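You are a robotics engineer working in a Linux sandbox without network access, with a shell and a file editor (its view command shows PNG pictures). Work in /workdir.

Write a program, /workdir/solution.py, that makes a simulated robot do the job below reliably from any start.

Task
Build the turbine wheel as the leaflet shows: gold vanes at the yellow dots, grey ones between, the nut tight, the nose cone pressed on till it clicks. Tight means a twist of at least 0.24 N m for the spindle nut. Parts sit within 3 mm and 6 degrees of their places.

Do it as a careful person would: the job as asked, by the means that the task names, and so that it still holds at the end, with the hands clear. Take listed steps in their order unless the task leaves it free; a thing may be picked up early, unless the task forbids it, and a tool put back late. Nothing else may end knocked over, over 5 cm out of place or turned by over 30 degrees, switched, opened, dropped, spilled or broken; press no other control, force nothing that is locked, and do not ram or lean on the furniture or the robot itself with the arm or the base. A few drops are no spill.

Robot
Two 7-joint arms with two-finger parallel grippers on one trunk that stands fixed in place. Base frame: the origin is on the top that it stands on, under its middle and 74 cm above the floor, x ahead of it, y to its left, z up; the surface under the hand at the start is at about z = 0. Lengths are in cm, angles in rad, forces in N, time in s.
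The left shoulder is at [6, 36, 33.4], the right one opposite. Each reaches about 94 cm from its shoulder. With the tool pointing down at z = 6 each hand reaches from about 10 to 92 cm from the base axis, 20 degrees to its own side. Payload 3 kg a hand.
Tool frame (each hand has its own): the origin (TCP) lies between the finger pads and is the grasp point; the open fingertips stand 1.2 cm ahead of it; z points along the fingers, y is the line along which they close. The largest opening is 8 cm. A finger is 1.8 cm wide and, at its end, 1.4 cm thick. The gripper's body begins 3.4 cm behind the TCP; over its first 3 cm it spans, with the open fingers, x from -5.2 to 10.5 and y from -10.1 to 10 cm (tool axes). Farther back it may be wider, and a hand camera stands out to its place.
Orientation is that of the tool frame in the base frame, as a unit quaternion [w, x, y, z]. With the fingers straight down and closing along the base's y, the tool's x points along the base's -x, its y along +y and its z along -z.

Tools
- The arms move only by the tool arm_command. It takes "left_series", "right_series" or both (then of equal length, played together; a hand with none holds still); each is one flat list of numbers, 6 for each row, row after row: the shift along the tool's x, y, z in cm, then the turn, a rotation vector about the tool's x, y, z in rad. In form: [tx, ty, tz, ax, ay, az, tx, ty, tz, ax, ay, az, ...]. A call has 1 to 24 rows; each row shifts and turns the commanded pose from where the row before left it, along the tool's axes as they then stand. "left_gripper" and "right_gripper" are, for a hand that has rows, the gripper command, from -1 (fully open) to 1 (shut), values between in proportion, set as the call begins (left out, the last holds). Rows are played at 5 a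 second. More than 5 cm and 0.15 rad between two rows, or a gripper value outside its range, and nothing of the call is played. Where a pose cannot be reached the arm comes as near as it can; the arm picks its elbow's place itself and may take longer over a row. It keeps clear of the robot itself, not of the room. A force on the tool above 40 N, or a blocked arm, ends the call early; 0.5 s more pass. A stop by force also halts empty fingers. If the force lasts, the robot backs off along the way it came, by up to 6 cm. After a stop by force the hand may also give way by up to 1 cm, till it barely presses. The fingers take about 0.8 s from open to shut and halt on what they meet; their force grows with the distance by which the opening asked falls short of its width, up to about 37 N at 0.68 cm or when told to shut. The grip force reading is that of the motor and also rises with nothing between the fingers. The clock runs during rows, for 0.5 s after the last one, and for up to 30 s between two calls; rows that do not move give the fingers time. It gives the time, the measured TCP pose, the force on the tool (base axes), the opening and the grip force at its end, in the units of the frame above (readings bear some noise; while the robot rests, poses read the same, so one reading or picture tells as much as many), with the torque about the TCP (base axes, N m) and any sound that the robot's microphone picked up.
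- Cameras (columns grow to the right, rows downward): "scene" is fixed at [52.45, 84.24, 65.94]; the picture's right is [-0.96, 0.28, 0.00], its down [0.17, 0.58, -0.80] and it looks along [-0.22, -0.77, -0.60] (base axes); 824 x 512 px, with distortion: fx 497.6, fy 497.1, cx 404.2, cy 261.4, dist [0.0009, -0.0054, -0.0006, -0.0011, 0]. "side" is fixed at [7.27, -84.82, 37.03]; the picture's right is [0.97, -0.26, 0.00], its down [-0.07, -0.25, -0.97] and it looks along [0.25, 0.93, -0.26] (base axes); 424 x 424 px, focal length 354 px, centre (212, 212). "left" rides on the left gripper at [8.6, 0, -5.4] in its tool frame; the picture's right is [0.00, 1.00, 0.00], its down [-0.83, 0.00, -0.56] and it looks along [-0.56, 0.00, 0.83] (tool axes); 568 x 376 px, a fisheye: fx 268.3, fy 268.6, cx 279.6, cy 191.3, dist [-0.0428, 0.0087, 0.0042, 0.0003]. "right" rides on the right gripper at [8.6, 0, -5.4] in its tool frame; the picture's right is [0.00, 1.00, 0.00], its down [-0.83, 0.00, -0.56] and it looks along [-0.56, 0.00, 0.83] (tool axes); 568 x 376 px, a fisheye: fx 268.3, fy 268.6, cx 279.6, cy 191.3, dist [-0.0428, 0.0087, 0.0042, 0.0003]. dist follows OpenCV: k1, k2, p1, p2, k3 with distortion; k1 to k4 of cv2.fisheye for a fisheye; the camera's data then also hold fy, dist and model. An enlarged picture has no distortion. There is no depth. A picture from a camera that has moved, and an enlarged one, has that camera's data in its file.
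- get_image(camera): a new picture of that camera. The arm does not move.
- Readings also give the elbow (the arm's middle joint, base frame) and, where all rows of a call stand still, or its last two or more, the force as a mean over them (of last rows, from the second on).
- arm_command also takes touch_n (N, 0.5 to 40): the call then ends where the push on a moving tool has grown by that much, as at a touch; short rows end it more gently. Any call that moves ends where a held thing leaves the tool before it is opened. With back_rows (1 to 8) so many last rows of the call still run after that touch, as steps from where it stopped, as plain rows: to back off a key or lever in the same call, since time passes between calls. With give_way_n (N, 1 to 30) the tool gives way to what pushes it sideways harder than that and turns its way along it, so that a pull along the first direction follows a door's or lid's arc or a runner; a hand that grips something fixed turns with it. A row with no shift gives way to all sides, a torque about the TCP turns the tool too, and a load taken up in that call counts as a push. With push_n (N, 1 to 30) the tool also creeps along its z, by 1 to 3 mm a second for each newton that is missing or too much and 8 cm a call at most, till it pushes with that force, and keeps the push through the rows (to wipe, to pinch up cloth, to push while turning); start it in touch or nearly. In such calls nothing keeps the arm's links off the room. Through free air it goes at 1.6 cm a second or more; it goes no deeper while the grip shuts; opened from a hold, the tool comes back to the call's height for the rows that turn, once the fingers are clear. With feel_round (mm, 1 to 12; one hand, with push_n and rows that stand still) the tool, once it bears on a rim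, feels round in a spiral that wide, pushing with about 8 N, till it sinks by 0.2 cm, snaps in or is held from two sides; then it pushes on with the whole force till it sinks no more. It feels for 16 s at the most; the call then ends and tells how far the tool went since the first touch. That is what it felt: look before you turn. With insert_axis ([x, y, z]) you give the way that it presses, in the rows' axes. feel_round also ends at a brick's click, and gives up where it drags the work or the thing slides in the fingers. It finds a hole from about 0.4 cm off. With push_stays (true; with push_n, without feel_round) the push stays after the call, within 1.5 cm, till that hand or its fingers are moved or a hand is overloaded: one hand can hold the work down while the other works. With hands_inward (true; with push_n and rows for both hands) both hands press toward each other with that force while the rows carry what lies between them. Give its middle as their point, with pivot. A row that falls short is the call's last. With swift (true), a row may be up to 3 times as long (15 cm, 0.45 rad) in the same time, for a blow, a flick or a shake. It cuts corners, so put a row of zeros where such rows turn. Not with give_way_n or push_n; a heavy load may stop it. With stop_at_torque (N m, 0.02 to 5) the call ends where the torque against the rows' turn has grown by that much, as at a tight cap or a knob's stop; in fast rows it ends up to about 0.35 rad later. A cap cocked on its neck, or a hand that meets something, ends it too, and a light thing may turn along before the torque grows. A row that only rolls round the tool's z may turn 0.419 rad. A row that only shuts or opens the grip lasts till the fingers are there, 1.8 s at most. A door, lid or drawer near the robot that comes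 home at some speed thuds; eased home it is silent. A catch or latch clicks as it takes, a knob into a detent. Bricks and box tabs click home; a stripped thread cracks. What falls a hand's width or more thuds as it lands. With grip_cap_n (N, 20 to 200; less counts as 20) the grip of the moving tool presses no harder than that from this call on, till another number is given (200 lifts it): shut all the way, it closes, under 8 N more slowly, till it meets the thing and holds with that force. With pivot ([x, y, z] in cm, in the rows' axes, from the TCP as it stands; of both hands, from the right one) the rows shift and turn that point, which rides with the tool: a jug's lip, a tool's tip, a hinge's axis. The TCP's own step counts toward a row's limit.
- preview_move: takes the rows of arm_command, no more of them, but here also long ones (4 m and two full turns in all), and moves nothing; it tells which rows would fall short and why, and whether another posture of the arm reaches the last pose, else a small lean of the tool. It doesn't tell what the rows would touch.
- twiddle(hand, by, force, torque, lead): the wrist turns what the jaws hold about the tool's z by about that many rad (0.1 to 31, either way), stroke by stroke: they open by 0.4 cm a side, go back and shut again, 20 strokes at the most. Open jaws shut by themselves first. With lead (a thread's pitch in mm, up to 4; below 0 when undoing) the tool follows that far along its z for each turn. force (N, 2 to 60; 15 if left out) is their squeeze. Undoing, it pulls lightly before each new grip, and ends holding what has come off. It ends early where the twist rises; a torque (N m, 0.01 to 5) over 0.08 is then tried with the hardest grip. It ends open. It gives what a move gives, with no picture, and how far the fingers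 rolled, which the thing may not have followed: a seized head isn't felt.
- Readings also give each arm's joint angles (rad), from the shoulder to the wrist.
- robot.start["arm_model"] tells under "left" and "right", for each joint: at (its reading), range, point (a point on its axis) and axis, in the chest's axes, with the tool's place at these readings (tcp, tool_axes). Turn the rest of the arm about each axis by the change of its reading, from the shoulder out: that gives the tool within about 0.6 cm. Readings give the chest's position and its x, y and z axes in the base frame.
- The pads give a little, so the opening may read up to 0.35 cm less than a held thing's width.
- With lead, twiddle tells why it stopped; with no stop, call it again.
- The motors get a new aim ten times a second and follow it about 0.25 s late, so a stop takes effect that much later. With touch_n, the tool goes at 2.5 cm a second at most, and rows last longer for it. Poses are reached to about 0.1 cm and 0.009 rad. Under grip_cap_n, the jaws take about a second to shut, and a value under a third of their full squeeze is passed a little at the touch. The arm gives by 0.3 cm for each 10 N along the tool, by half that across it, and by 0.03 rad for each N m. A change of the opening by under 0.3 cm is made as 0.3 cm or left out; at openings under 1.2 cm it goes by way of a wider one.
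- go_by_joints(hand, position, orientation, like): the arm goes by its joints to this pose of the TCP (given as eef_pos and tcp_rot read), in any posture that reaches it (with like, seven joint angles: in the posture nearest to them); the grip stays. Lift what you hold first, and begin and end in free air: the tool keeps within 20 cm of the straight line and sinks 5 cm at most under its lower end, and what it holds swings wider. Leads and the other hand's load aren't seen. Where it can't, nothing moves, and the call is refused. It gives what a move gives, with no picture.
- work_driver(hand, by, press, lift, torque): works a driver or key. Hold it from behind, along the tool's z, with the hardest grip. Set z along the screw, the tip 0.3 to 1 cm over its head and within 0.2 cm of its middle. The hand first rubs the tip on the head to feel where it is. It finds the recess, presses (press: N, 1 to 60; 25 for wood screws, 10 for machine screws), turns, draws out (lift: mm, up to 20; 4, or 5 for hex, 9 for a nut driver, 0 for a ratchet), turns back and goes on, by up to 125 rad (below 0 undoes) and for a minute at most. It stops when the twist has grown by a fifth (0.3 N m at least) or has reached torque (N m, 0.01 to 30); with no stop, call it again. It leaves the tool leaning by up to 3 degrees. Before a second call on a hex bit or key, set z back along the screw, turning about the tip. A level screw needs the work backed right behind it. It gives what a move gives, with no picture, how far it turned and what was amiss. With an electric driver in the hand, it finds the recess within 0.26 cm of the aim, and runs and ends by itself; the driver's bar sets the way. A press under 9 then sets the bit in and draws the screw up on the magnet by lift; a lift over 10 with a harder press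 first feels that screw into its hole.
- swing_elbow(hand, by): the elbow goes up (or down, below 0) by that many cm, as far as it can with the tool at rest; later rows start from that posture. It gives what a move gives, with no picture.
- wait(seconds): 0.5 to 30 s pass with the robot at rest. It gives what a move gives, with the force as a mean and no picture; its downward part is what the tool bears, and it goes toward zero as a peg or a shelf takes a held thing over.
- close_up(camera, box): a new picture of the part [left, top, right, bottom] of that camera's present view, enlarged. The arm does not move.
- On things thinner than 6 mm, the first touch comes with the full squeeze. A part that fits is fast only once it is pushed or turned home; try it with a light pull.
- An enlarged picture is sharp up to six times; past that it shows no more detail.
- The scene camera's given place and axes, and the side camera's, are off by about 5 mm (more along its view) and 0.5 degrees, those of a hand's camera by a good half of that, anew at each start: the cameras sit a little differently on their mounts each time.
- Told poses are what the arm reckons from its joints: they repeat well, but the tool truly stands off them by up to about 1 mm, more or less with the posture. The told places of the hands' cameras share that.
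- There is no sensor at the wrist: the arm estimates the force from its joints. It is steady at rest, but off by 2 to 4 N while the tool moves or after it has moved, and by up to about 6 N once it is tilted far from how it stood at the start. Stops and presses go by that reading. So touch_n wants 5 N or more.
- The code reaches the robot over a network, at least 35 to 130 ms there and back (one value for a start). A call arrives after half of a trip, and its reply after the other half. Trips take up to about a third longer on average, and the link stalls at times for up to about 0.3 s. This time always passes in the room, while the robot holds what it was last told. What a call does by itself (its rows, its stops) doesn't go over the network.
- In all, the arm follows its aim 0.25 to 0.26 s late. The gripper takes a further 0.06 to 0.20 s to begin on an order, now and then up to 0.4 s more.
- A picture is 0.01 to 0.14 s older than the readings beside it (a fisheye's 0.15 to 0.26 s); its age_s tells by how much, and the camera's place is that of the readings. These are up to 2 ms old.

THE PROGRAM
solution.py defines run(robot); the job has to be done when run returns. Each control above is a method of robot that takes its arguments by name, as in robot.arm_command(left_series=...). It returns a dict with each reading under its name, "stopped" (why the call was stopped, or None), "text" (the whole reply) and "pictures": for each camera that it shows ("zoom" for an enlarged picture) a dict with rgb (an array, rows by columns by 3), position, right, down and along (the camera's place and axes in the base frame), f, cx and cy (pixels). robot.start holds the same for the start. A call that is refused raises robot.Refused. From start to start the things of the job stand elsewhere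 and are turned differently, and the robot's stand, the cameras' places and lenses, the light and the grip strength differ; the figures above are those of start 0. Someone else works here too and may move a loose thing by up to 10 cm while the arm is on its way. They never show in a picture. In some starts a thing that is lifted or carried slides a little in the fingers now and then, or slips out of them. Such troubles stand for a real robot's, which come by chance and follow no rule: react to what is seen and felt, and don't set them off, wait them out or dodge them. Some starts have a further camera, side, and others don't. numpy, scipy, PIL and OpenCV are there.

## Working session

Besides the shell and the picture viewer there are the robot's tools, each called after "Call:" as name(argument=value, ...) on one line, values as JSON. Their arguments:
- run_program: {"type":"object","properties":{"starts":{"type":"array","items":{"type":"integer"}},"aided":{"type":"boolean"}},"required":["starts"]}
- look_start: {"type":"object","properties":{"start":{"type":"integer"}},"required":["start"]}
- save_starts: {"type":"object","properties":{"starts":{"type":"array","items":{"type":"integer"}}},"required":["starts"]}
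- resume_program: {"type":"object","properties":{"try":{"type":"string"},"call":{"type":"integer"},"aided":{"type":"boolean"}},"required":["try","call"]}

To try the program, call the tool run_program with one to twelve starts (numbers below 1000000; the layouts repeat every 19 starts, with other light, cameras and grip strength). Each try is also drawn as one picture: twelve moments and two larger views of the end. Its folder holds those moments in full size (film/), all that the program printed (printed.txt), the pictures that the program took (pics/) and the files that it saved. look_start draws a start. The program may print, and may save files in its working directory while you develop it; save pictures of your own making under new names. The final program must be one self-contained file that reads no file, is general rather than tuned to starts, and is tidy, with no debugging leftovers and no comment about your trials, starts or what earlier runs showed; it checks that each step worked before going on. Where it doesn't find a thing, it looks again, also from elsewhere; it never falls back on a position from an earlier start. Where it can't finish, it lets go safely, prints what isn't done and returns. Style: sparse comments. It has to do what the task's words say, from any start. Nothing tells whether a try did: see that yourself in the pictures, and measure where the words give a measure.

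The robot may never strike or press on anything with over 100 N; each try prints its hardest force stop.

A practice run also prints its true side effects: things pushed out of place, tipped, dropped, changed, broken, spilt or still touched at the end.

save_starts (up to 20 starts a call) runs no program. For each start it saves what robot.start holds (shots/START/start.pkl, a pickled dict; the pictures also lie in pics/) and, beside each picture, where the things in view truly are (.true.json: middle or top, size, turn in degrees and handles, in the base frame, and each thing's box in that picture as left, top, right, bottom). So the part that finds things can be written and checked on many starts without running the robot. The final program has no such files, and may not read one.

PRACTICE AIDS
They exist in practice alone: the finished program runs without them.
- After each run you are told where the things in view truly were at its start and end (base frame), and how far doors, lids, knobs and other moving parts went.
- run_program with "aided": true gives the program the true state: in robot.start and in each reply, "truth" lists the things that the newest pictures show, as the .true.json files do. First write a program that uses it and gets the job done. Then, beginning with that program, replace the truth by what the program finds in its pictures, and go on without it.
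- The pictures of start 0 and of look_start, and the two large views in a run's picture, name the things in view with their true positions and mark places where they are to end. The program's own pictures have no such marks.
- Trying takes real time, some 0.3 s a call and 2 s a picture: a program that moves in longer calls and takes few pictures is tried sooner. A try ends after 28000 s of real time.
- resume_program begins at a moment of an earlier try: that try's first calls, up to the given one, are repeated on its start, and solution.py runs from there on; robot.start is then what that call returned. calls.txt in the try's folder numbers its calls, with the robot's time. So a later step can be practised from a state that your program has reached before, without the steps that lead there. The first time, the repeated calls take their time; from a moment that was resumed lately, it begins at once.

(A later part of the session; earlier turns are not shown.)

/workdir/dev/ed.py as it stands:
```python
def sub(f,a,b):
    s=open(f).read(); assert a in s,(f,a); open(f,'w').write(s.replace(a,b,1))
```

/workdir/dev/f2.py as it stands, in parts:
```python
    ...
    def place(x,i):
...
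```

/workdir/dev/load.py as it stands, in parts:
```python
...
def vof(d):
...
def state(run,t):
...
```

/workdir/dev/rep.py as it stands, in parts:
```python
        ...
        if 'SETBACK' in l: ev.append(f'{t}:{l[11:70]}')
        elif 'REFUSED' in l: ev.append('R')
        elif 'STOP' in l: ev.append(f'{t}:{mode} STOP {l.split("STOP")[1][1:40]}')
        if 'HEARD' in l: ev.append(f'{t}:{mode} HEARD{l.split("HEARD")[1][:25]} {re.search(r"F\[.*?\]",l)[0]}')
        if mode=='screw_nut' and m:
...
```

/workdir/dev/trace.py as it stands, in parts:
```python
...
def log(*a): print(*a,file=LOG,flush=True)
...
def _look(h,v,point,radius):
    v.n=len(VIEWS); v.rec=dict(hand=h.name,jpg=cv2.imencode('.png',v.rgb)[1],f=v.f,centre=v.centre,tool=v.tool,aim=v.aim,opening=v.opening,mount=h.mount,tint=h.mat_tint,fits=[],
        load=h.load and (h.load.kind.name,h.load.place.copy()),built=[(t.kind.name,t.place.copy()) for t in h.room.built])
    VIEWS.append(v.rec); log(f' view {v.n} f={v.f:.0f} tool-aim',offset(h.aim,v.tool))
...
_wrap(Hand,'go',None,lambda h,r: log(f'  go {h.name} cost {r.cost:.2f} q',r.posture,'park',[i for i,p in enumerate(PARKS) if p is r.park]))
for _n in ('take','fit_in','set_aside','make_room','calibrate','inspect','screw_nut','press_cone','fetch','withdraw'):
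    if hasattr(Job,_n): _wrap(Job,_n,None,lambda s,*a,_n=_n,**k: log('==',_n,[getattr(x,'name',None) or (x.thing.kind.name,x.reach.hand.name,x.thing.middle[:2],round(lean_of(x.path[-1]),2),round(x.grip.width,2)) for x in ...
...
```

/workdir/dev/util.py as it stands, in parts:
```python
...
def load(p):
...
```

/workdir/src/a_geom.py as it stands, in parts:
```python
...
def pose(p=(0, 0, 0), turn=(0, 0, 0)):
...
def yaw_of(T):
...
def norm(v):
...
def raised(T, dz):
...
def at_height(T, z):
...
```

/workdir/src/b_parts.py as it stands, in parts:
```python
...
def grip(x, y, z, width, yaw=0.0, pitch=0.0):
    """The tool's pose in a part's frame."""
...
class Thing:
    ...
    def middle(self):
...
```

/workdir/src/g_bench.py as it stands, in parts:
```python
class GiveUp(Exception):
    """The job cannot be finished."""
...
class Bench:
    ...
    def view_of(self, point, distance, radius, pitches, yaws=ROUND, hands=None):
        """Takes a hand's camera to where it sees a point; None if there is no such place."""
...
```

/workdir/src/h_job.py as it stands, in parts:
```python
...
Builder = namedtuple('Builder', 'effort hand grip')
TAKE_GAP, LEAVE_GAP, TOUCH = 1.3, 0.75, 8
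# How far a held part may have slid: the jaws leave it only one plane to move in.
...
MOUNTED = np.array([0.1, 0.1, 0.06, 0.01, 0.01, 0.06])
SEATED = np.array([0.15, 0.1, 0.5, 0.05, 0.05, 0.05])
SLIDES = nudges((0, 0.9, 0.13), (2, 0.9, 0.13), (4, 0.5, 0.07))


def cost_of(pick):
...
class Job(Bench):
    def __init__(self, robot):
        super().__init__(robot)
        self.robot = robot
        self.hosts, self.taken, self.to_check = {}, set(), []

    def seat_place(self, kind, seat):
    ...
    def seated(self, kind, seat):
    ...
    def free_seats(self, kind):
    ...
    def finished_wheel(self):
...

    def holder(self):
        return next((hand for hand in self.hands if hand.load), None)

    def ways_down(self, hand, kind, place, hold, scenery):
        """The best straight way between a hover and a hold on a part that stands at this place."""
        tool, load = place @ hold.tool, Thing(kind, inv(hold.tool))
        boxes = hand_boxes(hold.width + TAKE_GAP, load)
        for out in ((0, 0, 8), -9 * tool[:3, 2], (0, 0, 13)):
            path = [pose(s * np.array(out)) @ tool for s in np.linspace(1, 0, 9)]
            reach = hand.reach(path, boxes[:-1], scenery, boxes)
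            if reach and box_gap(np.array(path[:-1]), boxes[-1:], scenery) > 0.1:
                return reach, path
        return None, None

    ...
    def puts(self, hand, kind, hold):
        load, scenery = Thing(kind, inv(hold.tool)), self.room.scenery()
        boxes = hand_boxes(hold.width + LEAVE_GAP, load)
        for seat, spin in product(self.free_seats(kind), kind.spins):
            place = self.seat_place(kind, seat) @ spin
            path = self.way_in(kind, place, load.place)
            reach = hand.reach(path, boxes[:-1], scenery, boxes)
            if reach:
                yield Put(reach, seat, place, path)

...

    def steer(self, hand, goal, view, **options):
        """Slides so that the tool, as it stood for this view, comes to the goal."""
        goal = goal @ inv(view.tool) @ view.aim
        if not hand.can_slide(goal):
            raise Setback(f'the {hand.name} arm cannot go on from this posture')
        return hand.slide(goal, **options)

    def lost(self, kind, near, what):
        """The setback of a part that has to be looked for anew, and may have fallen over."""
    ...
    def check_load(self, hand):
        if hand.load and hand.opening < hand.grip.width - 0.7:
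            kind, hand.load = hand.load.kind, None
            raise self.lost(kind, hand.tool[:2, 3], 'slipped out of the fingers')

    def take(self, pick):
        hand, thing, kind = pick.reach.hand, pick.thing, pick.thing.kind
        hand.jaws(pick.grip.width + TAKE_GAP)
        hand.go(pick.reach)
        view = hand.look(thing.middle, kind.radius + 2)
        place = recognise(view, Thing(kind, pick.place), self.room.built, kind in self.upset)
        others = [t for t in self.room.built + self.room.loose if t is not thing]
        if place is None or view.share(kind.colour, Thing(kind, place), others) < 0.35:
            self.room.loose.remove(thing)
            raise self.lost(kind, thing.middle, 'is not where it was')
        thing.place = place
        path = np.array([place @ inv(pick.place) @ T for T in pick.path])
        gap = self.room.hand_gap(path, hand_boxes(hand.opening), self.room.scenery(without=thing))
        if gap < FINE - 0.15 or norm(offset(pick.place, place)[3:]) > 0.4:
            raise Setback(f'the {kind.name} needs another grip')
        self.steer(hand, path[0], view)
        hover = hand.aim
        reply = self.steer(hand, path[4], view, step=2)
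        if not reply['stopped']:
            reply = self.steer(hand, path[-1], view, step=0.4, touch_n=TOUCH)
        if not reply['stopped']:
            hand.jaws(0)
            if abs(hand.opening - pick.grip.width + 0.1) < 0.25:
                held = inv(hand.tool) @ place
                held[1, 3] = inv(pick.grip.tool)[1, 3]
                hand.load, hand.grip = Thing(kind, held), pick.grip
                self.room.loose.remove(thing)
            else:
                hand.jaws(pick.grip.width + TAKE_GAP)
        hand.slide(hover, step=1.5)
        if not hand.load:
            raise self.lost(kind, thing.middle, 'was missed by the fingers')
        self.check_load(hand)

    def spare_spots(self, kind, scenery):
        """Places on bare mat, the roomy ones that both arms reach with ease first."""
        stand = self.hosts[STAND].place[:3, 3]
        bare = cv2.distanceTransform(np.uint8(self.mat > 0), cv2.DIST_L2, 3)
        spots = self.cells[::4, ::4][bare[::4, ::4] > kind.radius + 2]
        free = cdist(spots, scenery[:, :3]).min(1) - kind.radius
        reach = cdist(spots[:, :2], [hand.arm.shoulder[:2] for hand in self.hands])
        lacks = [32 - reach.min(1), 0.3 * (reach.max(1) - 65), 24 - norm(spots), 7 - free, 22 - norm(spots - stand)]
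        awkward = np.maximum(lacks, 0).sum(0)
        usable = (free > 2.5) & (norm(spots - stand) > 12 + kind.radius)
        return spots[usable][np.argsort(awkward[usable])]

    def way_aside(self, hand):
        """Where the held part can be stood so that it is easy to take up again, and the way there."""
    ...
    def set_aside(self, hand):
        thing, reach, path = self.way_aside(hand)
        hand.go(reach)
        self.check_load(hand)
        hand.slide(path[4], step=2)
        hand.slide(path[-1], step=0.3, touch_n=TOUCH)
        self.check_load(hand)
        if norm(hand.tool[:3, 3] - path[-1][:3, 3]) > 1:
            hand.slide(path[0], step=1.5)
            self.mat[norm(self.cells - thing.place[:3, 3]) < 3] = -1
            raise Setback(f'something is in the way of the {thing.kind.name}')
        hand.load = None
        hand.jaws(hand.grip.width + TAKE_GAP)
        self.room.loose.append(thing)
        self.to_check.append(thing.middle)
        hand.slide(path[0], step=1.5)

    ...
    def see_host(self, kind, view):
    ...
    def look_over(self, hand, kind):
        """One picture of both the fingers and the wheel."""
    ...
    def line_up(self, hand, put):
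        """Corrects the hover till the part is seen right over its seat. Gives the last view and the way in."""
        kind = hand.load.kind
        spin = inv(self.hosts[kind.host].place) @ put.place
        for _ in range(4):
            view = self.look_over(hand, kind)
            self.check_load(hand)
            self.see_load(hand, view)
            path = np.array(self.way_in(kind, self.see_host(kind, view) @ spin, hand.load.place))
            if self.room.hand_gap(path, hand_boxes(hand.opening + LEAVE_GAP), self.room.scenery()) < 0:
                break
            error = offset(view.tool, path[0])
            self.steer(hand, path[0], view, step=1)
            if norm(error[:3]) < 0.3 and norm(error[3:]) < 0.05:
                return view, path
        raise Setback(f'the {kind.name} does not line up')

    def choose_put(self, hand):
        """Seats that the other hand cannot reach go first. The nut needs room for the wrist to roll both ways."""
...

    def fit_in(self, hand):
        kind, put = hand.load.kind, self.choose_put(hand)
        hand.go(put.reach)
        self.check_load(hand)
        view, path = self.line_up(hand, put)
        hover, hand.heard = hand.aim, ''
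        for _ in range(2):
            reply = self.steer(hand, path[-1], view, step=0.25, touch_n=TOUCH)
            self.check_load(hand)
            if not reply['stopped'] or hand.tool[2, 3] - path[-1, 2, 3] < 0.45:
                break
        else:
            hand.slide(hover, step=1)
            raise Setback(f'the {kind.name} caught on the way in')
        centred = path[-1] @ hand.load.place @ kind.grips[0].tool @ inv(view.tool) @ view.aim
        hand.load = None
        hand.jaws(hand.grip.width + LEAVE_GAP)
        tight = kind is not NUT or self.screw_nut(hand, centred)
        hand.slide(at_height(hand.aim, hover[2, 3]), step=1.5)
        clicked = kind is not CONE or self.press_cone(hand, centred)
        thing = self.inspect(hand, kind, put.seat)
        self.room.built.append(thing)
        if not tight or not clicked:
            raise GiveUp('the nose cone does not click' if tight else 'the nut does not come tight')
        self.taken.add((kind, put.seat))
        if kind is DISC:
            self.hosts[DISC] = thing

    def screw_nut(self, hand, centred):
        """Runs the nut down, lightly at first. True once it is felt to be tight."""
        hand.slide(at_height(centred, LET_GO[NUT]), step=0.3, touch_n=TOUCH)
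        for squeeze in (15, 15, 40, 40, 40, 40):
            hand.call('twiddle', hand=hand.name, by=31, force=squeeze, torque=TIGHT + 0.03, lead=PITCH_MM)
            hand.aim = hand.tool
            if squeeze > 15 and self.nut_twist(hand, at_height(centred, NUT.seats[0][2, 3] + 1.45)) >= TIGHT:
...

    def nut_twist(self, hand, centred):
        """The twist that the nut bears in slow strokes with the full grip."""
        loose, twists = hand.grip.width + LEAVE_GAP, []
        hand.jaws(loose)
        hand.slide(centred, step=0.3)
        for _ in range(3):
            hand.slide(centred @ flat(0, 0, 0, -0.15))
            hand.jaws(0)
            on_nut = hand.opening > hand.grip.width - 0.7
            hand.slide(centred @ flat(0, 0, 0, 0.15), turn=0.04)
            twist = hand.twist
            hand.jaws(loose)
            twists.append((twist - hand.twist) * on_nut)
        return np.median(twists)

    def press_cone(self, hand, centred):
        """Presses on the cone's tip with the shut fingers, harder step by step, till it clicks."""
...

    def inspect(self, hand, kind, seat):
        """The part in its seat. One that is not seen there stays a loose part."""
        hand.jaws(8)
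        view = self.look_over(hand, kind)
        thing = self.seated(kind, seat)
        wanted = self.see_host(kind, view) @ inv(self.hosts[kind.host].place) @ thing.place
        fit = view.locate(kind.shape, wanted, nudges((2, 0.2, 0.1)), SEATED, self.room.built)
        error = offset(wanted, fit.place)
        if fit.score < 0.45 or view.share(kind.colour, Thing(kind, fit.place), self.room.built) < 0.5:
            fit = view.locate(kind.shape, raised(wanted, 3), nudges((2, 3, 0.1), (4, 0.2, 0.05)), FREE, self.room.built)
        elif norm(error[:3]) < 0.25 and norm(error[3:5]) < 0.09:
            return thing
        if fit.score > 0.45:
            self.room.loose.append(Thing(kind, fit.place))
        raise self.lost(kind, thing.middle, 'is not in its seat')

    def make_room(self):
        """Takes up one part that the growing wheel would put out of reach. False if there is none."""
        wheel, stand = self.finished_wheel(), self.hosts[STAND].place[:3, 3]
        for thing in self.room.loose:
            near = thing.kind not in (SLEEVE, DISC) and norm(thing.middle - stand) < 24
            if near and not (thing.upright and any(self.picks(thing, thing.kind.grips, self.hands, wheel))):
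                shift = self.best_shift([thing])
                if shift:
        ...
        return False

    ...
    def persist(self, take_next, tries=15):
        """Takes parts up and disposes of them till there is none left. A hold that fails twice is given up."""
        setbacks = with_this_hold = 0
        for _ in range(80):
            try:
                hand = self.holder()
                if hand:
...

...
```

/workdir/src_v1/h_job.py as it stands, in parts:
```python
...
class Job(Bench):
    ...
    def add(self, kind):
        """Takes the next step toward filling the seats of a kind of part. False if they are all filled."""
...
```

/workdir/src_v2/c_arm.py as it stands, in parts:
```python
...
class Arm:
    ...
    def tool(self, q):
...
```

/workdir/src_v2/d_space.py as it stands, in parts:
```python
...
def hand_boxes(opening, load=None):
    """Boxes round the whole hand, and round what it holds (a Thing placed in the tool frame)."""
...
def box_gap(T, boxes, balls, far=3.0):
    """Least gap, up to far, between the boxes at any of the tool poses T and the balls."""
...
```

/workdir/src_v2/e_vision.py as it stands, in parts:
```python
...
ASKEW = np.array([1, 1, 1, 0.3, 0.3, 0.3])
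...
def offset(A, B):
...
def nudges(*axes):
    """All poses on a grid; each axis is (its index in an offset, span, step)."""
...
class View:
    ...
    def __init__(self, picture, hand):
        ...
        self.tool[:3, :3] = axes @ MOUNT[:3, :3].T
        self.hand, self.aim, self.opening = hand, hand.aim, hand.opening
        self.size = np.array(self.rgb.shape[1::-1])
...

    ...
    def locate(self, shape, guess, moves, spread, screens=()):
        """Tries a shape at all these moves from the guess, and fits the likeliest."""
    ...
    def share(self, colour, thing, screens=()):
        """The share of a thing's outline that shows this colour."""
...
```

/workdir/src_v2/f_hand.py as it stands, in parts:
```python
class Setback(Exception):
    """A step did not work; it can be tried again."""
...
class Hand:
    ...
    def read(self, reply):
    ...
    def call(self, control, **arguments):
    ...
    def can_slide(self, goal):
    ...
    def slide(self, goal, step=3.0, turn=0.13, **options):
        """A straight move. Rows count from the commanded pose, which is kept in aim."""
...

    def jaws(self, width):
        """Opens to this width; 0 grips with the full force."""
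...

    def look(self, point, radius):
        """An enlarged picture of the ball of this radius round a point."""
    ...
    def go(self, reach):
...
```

```bash
cd /workdir; cp -r src src_v3; cat > /tmp/e.py <<'E'
exec(open('/workdir/dev/ed.py').read())
H='src/h_job.py'
sub(H,'''    def steer(self, hand, goal, view, **options):
        """Slides so that the tool, as it stood for this view, comes to the goal."""
        goal = goal @ inv(view.tool) @ view.aim
        if not hand.can_slide(goal):
            raise Setback(f'the {hand.name} arm cannot go on from this posture')
        return hand.slide(goal, **options)

''','')
sub('src/f_hand.py','''    def jaws(self, width):''','''    def steer(self, goal, **options):
        if not self.can_slide(goal):
            raise Setback(f'the {self.name} arm cannot go on from this posture')
        return self.slide(goal, **options)

    def jaws(self, width):''')
sub('src/e_vision.py','self.hand, self.aim, self.opening = hand, hand.aim, hand.opening','self.hand, self.opening = hand, hand.opening')
sub(H,'''        self.steer(hand, path[0], view)
        hover = hand.aim
        reply = self.steer(hand, path[4], view, step=2)
        if not reply['stopped']:
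            reply = self.steer(hand, path[-1], view, step=0.4, touch_n=TOUCH)
''','''        hand.steer(path[0])
        reply = hand.steer(path[4], step=2)
        if not reply['stopped']:
            reply = hand.steer(path[-1], step=0.4, touch_n=TOUCH)
''')
sub(H,'''        hand.slide(hover, step=1.5)
        if not hand.load:''','''        hand.slide(path[0], step=1.5)
        if not hand.load:''')
sub(H,'others) < 0.35:','others) < 0.25:')
sub(H,'''Gives the last view and the way in."""''','''Gives the way in."""''')
sub(H,'''            self.steer(hand, path[0], view, step=1)
            if norm(error[:3]) < 0.3 and norm(error[3:]) < 0.05:
                return view, path
''','''            hand.steer(path[0], step=1)
            if norm(error[:3]) < 0.3 and norm(error[3:]) < 0.05:
                return path
''')
s=open(H).read()
a=s.index('    def fit_in(self, hand):'); b=s.index('    def nut_twist(')
s=s[:a]+'''    def fit_in(self, hand):
        kind, put = hand.load.kind, self.choose_put(hand)
        self.target = kind, put.seat
        hand.go(put.reach)
        self.check_load(hand)
        path, hand.heard = self.line_up(hand, put), ''
        for _ in range(2):
            reply = hand.steer(path[-1], step=0.25, touch_n=TOUCH)
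            self.check_load(hand)
            if not reply['stopped'] or hand.tool[2, 3] - path[-1, 2, 3] < 0.45:
                break
        else:
            hand.slide(path[0], step=1)
            raise Setback(f'the {kind.name} caught on the way in')
        centred = path[-1] @ hand.load.place @ kind.grips[0].tool
        hand.load = None
        hand.jaws(hand.grip.width + LEAVE_GAP)
        tight = kind is not NUT or self.screw_nut(hand, centred)
        hand.slide(at_height(hand.aim, path[0, 2, 3]), step=1.5)
        clicked = kind is not CONE or self.press_cone(hand, centred)
        hand.jaws(8)
        self.inspect(self.look_over(hand, kind), tight and clicked)

    def screw_nut(self, hand, centred):
        """Runs the nut down, lightly at first. True once it is felt to be tight."""
        hand.slide(at_height(centred, LET_GO[NUT]), step=0.3, touch_n=TOUCH)
        for squeeze in (15, 15, 40, 40, 40, 40):
            reply = hand.call('twiddle', hand=hand.name, by=31, force=squeeze, torque=TIGHT + 0.04, lead=PITCH_MM)
            hand.aim, reached = hand.tool, 'rose to the torque' in (reply['stopped'] or '')
            if squeeze > 15 and (self.nut_twist(hand, at_height(centred, NUT.seats[0][2, 3] + 1.45)) >= TIGHT or reached):
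                return True
        return False

'''+s[b:]
a=s.index('    def inspect(self'); b=s.index('    def make_room(')
s=s[:a]+'''    def seat_view(self, kind, seat):
        """A close view of a seat from some new side; of a vane's seat, from outside."""
        thing = self.seated(kind, seat)
        yaws = yaw_of(thing.place) + self.random.uniform(-1, 1, 12) * (0.7 if kind.shape is VANE else PI)
        return self.view_of(thing.middle + [0, 0, 1.5], 22, kind.radius + 5, (0.7, 0.4, 0.05), yaws)

    def see_seat(self, view, kind, seat):
        """Whether the part is seen in its seat, and else where it is seen hanging above it, if it is."""
        wanted = self.see_host(kind, view) @ inv(self.hosts[kind.host].place) @ self.seated(kind, seat).place
        for moves, spread in ((nudges((2, 0.2, 0.1)), SEATED), (HANGS, ASKEW)):
            fit = view.locate(kind.shape, wanted, moves, spread, self.room.built)
            error, thing = offset(wanted, fit.place), Thing(kind, fit.place)
            if fit.score > 0.5 and view.share(kind.colour, thing, self.room.built) > 0.25:
                return norm(error[:3]) < 0.27 and norm(error[3:5]) < 0.09, thing
        return False, None

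    def inspect(self, view, fast):
        """Looks for a part that has left the fingers on its way to its seat. fast: it needs no more turning or pressing."""
        (kind, seat), self.target, stray = self.target, None, None
        for _ in range(2):
            view = view or self.seat_view(kind, seat)
            home, thing = self.see_seat(view, kind, seat) if view else (False, None)
            view, stray = None, thing or stray
            if home and fast:
                self.room.built.append(self.seated(kind, seat))
                self.hosts[kind] = self.room.built[-1]
                self.taken.add((kind, seat))
                return
        self.room.loose += [stray] if stray else []
        raise self.lost(kind, self.seated(kind, seat).middle, 'is not in its seat')

'''+s[b:]
open(H,'w').write(s)
E
python3 /tmp/e.py; grep -n "view.aim\|v.aim\|self.steer" src/* dev/*.py | cut -c1-120
```

```text
dev/trace.py:48:    v.n=len(VIEWS); v.rec=dict(hand=h.name,jpg=cv2.imencode('.png',v.rgb)[1],f=v.f,centre=v.centre,tool=
```

```bash
cd /workdir; cat > /tmp/e.py <<'E'
exec(open('/workdir/dev/ed.py').read())
H='src/h_job.py'
sub(H,'''SLIDES = nudges((0, 0.9, 0.13), (2, 0.9, 0.13), (4, 0.5, 0.07))
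''','''SLIDES = nudges((0, 0.9, 0.13), (2, 0.9, 0.13), (4, 0.5, 0.07))
HANGS = raised(nudges((0, 0.6, 0.3), (1, 0.6, 0.3), (2, 2.8, 0.2), (3, 0.3, 0.15), (4, 0.3, 0.15)), 2.8)
''')
sub(H,'''        self.hosts, self.taken, self.to_check = {}, set(), []''','''        self.hosts, self.taken, self.to_check, self.target = {}, set(), [], None''')
sub(H,'''            if home and fast:
                self.room.built.append(self.seated(kind, seat))
                self.hosts[kind] = self.room.built[-1]
                self.taken.add((kind, seat))
                return
''','''            if home and (fast or kind is NUT):
                self.hosts[kind] = self.seated(kind, seat)
                self.room.built.append(self.hosts[kind])
                if not fast:
                    raise GiveUp('the nut does not come tight')
                return self.taken.add((kind, seat))
''')
sub(H,'''            kind, hand.load = hand.load.kind, None
''','''            kind, hand.load = hand.load.kind, None
            if self.off_axis(hand.tool[:3, 3]) > 18:
                self.target = None
''')
sub(H,'''    def holder(self):''','''    def off_axis(self, point):
        return norm((point - self.hosts[STAND].middle)[..., :2])

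    def holder(self):''')
sub(H,'''        thing, reach, path = self.way_aside(hand)
''','''        thing, reach, path = self.way_aside(hand)
        self.target = None
''')
sub(H,'''                with_this_hold = 0
                while''','''                with_this_hold = 0
                if self.target:
                    self.inspect(None, self.target[0] not in (NUT, CONE))
                while''')
sub(H,'''        boxes = hand_boxes(hold.width + TAKE_GAP, load)
        for out in ((0, 0, 8), -9 * tool[:3, 2], (0, 0, 13)):
            path = [pose(s * np.array(out)) @ tool for s in np.linspace(1, 0, 9)]
            reach = hand.reach(path, boxes[:-1], scenery, boxes)
            if reach and box_gap(np.array(path[:-1]), boxes[-1:], scenery) > 0.1:
''','''        boxes, on_wheel = hand_boxes(hold.width + TAKE_GAP, load), place[2, 3] > 3.5
        for out in [(0, 0, 8), (0, 0, 13)] if on_wheel else [(0, 0, 8), -9 * tool[:3, 2], (0, 0, 13)]:
            path = [pose(s * np.array(out)) @ tool for s in np.linspace(1, 0, 9)]
            reach = hand.reach(path, boxes[:-1], scenery, boxes)
            if reach and (on_wheel or box_gap(np.array(path[:-1]), boxes[-1:], scenery) > 0.1):
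''')
sub(H,'''        load, scenery = Thing(kind, inv(hold.tool)), self.room.scenery()
''','''        stray = next((t for t in self.room.loose if t.kind is kind and t.middle[2] > 4), None)
        load, scenery = Thing(kind, inv(hold.tool)), self.room.scenery(without=None if hand.load else stray)
''')
sub(H,'''        stand = self.hosts[STAND].place[:3, 3]
        bare''','''        bare''')
sub(H,"22 - norm(spots - stand)]","22 - self.off_axis(spots)]")
sub(H,"(norm(spots - stand) > 12 + kind.radius)","(self.off_axis(spots) > 12 + kind.radius)")
sub(H,"wheel, stand = self.finished_wheel(), self.hosts[STAND].place[:3, 3]","wheel = self.finished_wheel()")
sub(H,"norm(thing.middle - stand) < 24","self.off_axis(thing.middle) < 24")
sub('dev/trace.py',"aim=v.aim,","aim=h.aim,")
E
python3 /tmp/e.py; cat > /tmp/a.py <<'E'
exec(open('/workdir/dev/load.py').read())
# false positives of see_seat: query the next kind in the inspect view of the previous part
for run in ['035_start20','035_start23','035_start28','035_start33']:
    D=pickle.load(open(f'/workdir/runs/{run}/views.pkl','rb')); mode=None; out=[]
    S=sorted(pickle.load(open(f'/workdir/runs/{run}/states.pkl','rb'))); t=0
    for l in open(f'/workdir/runs/{run}/trace.txt'):
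        m=re.match(r'\s+t=(\d+)',l)
        if m: t=int(m[1])
        if l.startswith('=='): mode=l
        m=re.match(r' view (\d+)',l)
        if m and mode and mode.startswith('== inspect'):
            mode=None; later=[s for s in S if s>=t-1]
            if not later: continue
            job=state(run,later[0]); v=vof(D[int(m[1])])
            kind=next((k for k in ORDER if job.free_seats(k)),None)
            if not kind: continue
            seat=min(job.free_seats(kind),key=lambda s:norm(job.seat_place(kind,s)[:3,3]-v.tool[:3,3]))
            t0=time.time()
            wanted=job.seated(kind,seat).place; o=[]
            for moves, spread in ((nudges((2, 0.2, 0.1)), SEATED), (HANGS, ASKEW)):
                fit=v.locate(kind.shape,wanted,moves,spread,job.room.built)
                o.append((round(float(fit.score),2),round(float(v.share(kind.colour,Thing(kind,fit.place),job.room.built)),2)))
            if max(a for a,b in o)>0.33: out.append((kind.name,o))
    print(run,out,round(time.time()-t0,1))
E
python3 /tmp/a.py
```

```text
035_start20 [('gold vane', [(0.24, 0.16), (0.35, 0.01)]), ('gold vane', [(0.45, 0.0), (0.45, 0.0)]), ('gold vane', [(0.34, 0.0), (0.52, 0.0)]), ('gold vane', [(0.38, 0.0), (0.45, 0.0)]), ('gold vane', [(0.42, 0.0), (0.57, 0.27)]), ('gold vane', [(0.35, 0.0), (0.33, 0.0)]), ('grey vane', [(0.26, 0.37), (0.46, 0.57)]), ('grey vane', [(0.56, 0.2), (0.58, 0.16)]), ('grey vane', [(0.54, 0.19), (0.59, 0.15)]), ('grey vane', [(0.4, 0.13), (0.55, 0.14)]), ('grey vane', [(0.57, 0.22), (0.56, 0.39)]), ('grey vane', [(0.15, 0.02), (0.35, 0.05)]), ('cover plate', [(0.39, 0.86), (0.42, 0.84)]), ('washer', [(0.32, 1.0), (0.57, 1.0)]), ('nut', [(0.16, 1.0), (0.56, 1.0)]), ('nose cone', [(0.44, 0.0), (0.47, 0.0)])] 0.6
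035_start23 [('gold vane', [(0.42, 0.0), (0.4, 0.0)]), ('gold vane', [(0.42, 0.0), (0.42, 0.0)]), ('gold vane', [(0.26, 0.0), (0.41, 0.0)]), ('gold vane', [(0.3, 0.0), (0.49, 0.16)]), ('gold vane', [(0.27, 0.0), (0.49, 0.16)]), ('grey vane', [(0.24, 0.3), (0.56, 0.46)]), ('grey vane', [(0.42, 0.16), (0.56, 0.15)]), ('grey vane', [(0.43, 0.11), (0.63, 0.16)]), ('grey vane', [(0.5, 0.1), (0.7, 0.15)]), ('grey vane', [(0.45, 0.24), (0.68, 0.09)]), ('grey vane', [(0.48, 0.18), (0.63, 0.21)]), ('cover plate', [(0.39, 0.87), (0.33, 0.86)]), ('washer', [(0.29, 1.0), (0.54, 1.0)]), ('nut', [(0.14, 1.0), (0.55, 1.0)]), ('nose cone', [(0.19, 0.0), (0.6, 0.0)])] 0.5
035_start28 [('gold vane', [(0.51, 0.0), (0.46, 0.0)]), ('gold vane', [(0.42, 0.0), (0.38, 0.0)]), ('gold vane', [(0.36, 0.1), (0.55, 0.16)]), ('gold vane', [(0.27, 0.0), (0.43, 0.0)]), ('gold vane', [(0.31, 0.0), (0.44, 0.0)]), ('gold vane', [(0.27, 0.0), (0.42, 0.36)]), ('grey vane', [(0.17, 0.31), (0.48, 0.34)]), ('grey vane', [(0.46, 0.16), (0.59, 0.16)]), ('grey vane', [(0.48, 0.19), (0.59, 0.2)]), ('grey vane', [(0.38, 0.06), (0.52, 0.48)]), ('grey vane', [(0.45, 0.16), (0.53, 0.21)]), ('grey vane', [(0.39, 0.17), (0.64, 0.37)]), ('washer', [(0.2, 1.0), (0.4, 1.0)]), ('nut', [(0.12, 1.0), (0.43, 1.0)]), ('nose cone', [(0.36, 0.0), (0.54, 0.0)])] 0.5
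035_start33 [('gold vane', [(0.44, 0.0), (0.42, 0.0)]), ('gold vane', [(0.25, 0.0), (0.36, 0.0)]), ('gold vane', [(0.38, 0.0), (0.41, 0.0)]), ('gold vane', [(0.41, 0.0), (0.51, 0.54)]), ('grey vane', [(0.28, 0.32), (0.57, 0.3)]), ('grey vane', [(0.5, 0.22), (0.58, 0.21)]), ('grey vane', [(0.51, 0.16), (0.7, 0.19)]), ('grey vane', [(0.42, 0.12), (0.55, 0.13)]), ('grey vane', [(0.47, 0.15), (0.64, 0.2)]), ('grey vane', [(0.38, 0.21), (0.57, 0.36)]), ('cover plate', [(0.35, 0.81), (0.32, 0.77)]), ('washer', [(0.41, 1.0), (0.55, 1.0)]), ('nut', [(0.14, 1.0), (0.54, 1.0)]), ('nose cone', [(0.29, 0.0), (0.46, 0.0)])] 0.6
```

```bash
cd /workdir; cat > /tmp/e.py <<'E'
exec(open('/workdir/dev/ed.py').read())
H='src/h_job.py'
s=open(H).read()
a=s.index('    def see_seat(self'); b=s.index('    def make_room(')
s=s[:a]+'''    def evidence(self, view, kind, fit):
        """From 0 to 1, by edges and colour. Bare metal mirrors the mat, so half its own colour is enough."""
        return 0.8 * fit.score + 0.4 * min(view.share(kind.colour, Thing(kind, fit.place), self.room.built), 0.5)

    def seen_home(self, view, kind, seat):
        wanted = self.see_host(kind, view) @ inv(self.hosts[kind.host].place) @ self.seated(kind, seat).place
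        fit = view.locate(kind.shape, wanted, nudges((2, 0.2, 0.1)), SEATED, self.room.built)
        error = offset(wanted, fit.place)
        return self.evidence(view, kind, fit) > SURE and norm(error[:3]) < 0.27 and norm(error[3:5]) < 0.09

    def seen_hanging(self, views, kind, seat):
        """The part, if all these views agree that it hangs above its seat."""
        best, screens = (SURE, []), self.room.built
        for view in views:
            place = view.locate(kind.shape, self.seated(kind, seat).place, HANGS, ASKEW, screens).place
            least = min(self.evidence(v, kind, v.fit(kind.shape, place, MOUNTED, screens)) for v in views)
            best = max(best, (least, [Thing(kind, place)]), key=lambda o: o[0])
        return best[1]

    def inspect(self, view, fast):
        """Looks for the part that was on its way to the target seat. fast: it needs no more turning or pressing."""
        (kind, seat), self.target, views = self.target, None, []
        for _ in range(2):
            view = view or self.seat_view(kind, seat)
            if view and (fast or kind is NUT) and self.seen_home(view, kind, seat):
                self.hosts[kind] = self.seated(kind, seat)
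                self.room.built.append(self.hosts[kind])
                if not fast:
                    raise GiveUp('the nut does not come tight')
                return self.taken.add((kind, seat))
            view, views = None, views + [view] * bool(view)
        self.room.loose += self.seen_hanging(views, kind, seat)
        raise self.lost(kind, self.seated(kind, seat).middle, 'is not in its seat')

'''+s[b:]
s=s.replace("TAKE_GAP, LEAVE_GAP, TOUCH = 1.3, 0.75, 8","TAKE_GAP, LEAVE_GAP, TOUCH, SURE = 1.3, 0.75, 8, 0.62")
open(H,'w').write(s)
E
python3 /tmp/e.py
cat > dev/drop.py <<'E'

# practice only: lets parts fall near their seats
_RNG=np.random.default_rng(int(time.time()*1000)%100000); _DROPPED={}
_lu=Job.line_up
def _drop(job,hand,put):
    kind=hand.load.kind; n=_DROPPED.get(kind.name,0)
    if n<(2 if kind.shape is VANE else 1) and _RNG.random()<(0.4 if kind.shape is VANE else 0.7):
        _DROPPED[kind.name]=n+1
        d=_RNG.choice([0,0.3,1.0,3.0]); a=_RNG.uniform(0,2*PI); h=_RNG.uniform(0,1+d)
        hand.slide(pose((d*np.cos(a),d*np.sin(a),h))@hand.aim)
        hand.jaws(hand.grip.width+0.6); hand.call('wait',seconds=1); hand.jaws(0)
        r=hand.robot.get_image(camera='scene'); hand.look(job.hosts[STAND].middle,16)
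        log('## DROPPED',kind.name,'d',d,'h',round(h,1),'view',len(VIEWS)-1)
        job.check_load(hand)
    return _lu(job,hand,put)
Job.line_up=_drop
E
sed -i "s/'withdraw')/'withdraw','seat_view')/" dev/trace.py; dev/mk.sh dev/trace.py dev/drop.py; python3 - <<'E'
import re
s=open('/workdir/dev/rep.py').read()
s=s.replace("        elif 'REFUSED' in l","        elif 'DROPPED' in l: ev.append(f'{t}:{l}')\n        elif 'REFUSED' in l").replace("elif 'STOP' in l:","elif 'STOP' in l and 'changed by as much' not in l and 'rose to' not in l:").replace("if 'HEARD' in l:","if 'HEARD' in l and 'thud' not in l:")
open('/workdir/dev/rep.py','w').write(s)
E
```

```text
(no output)
```

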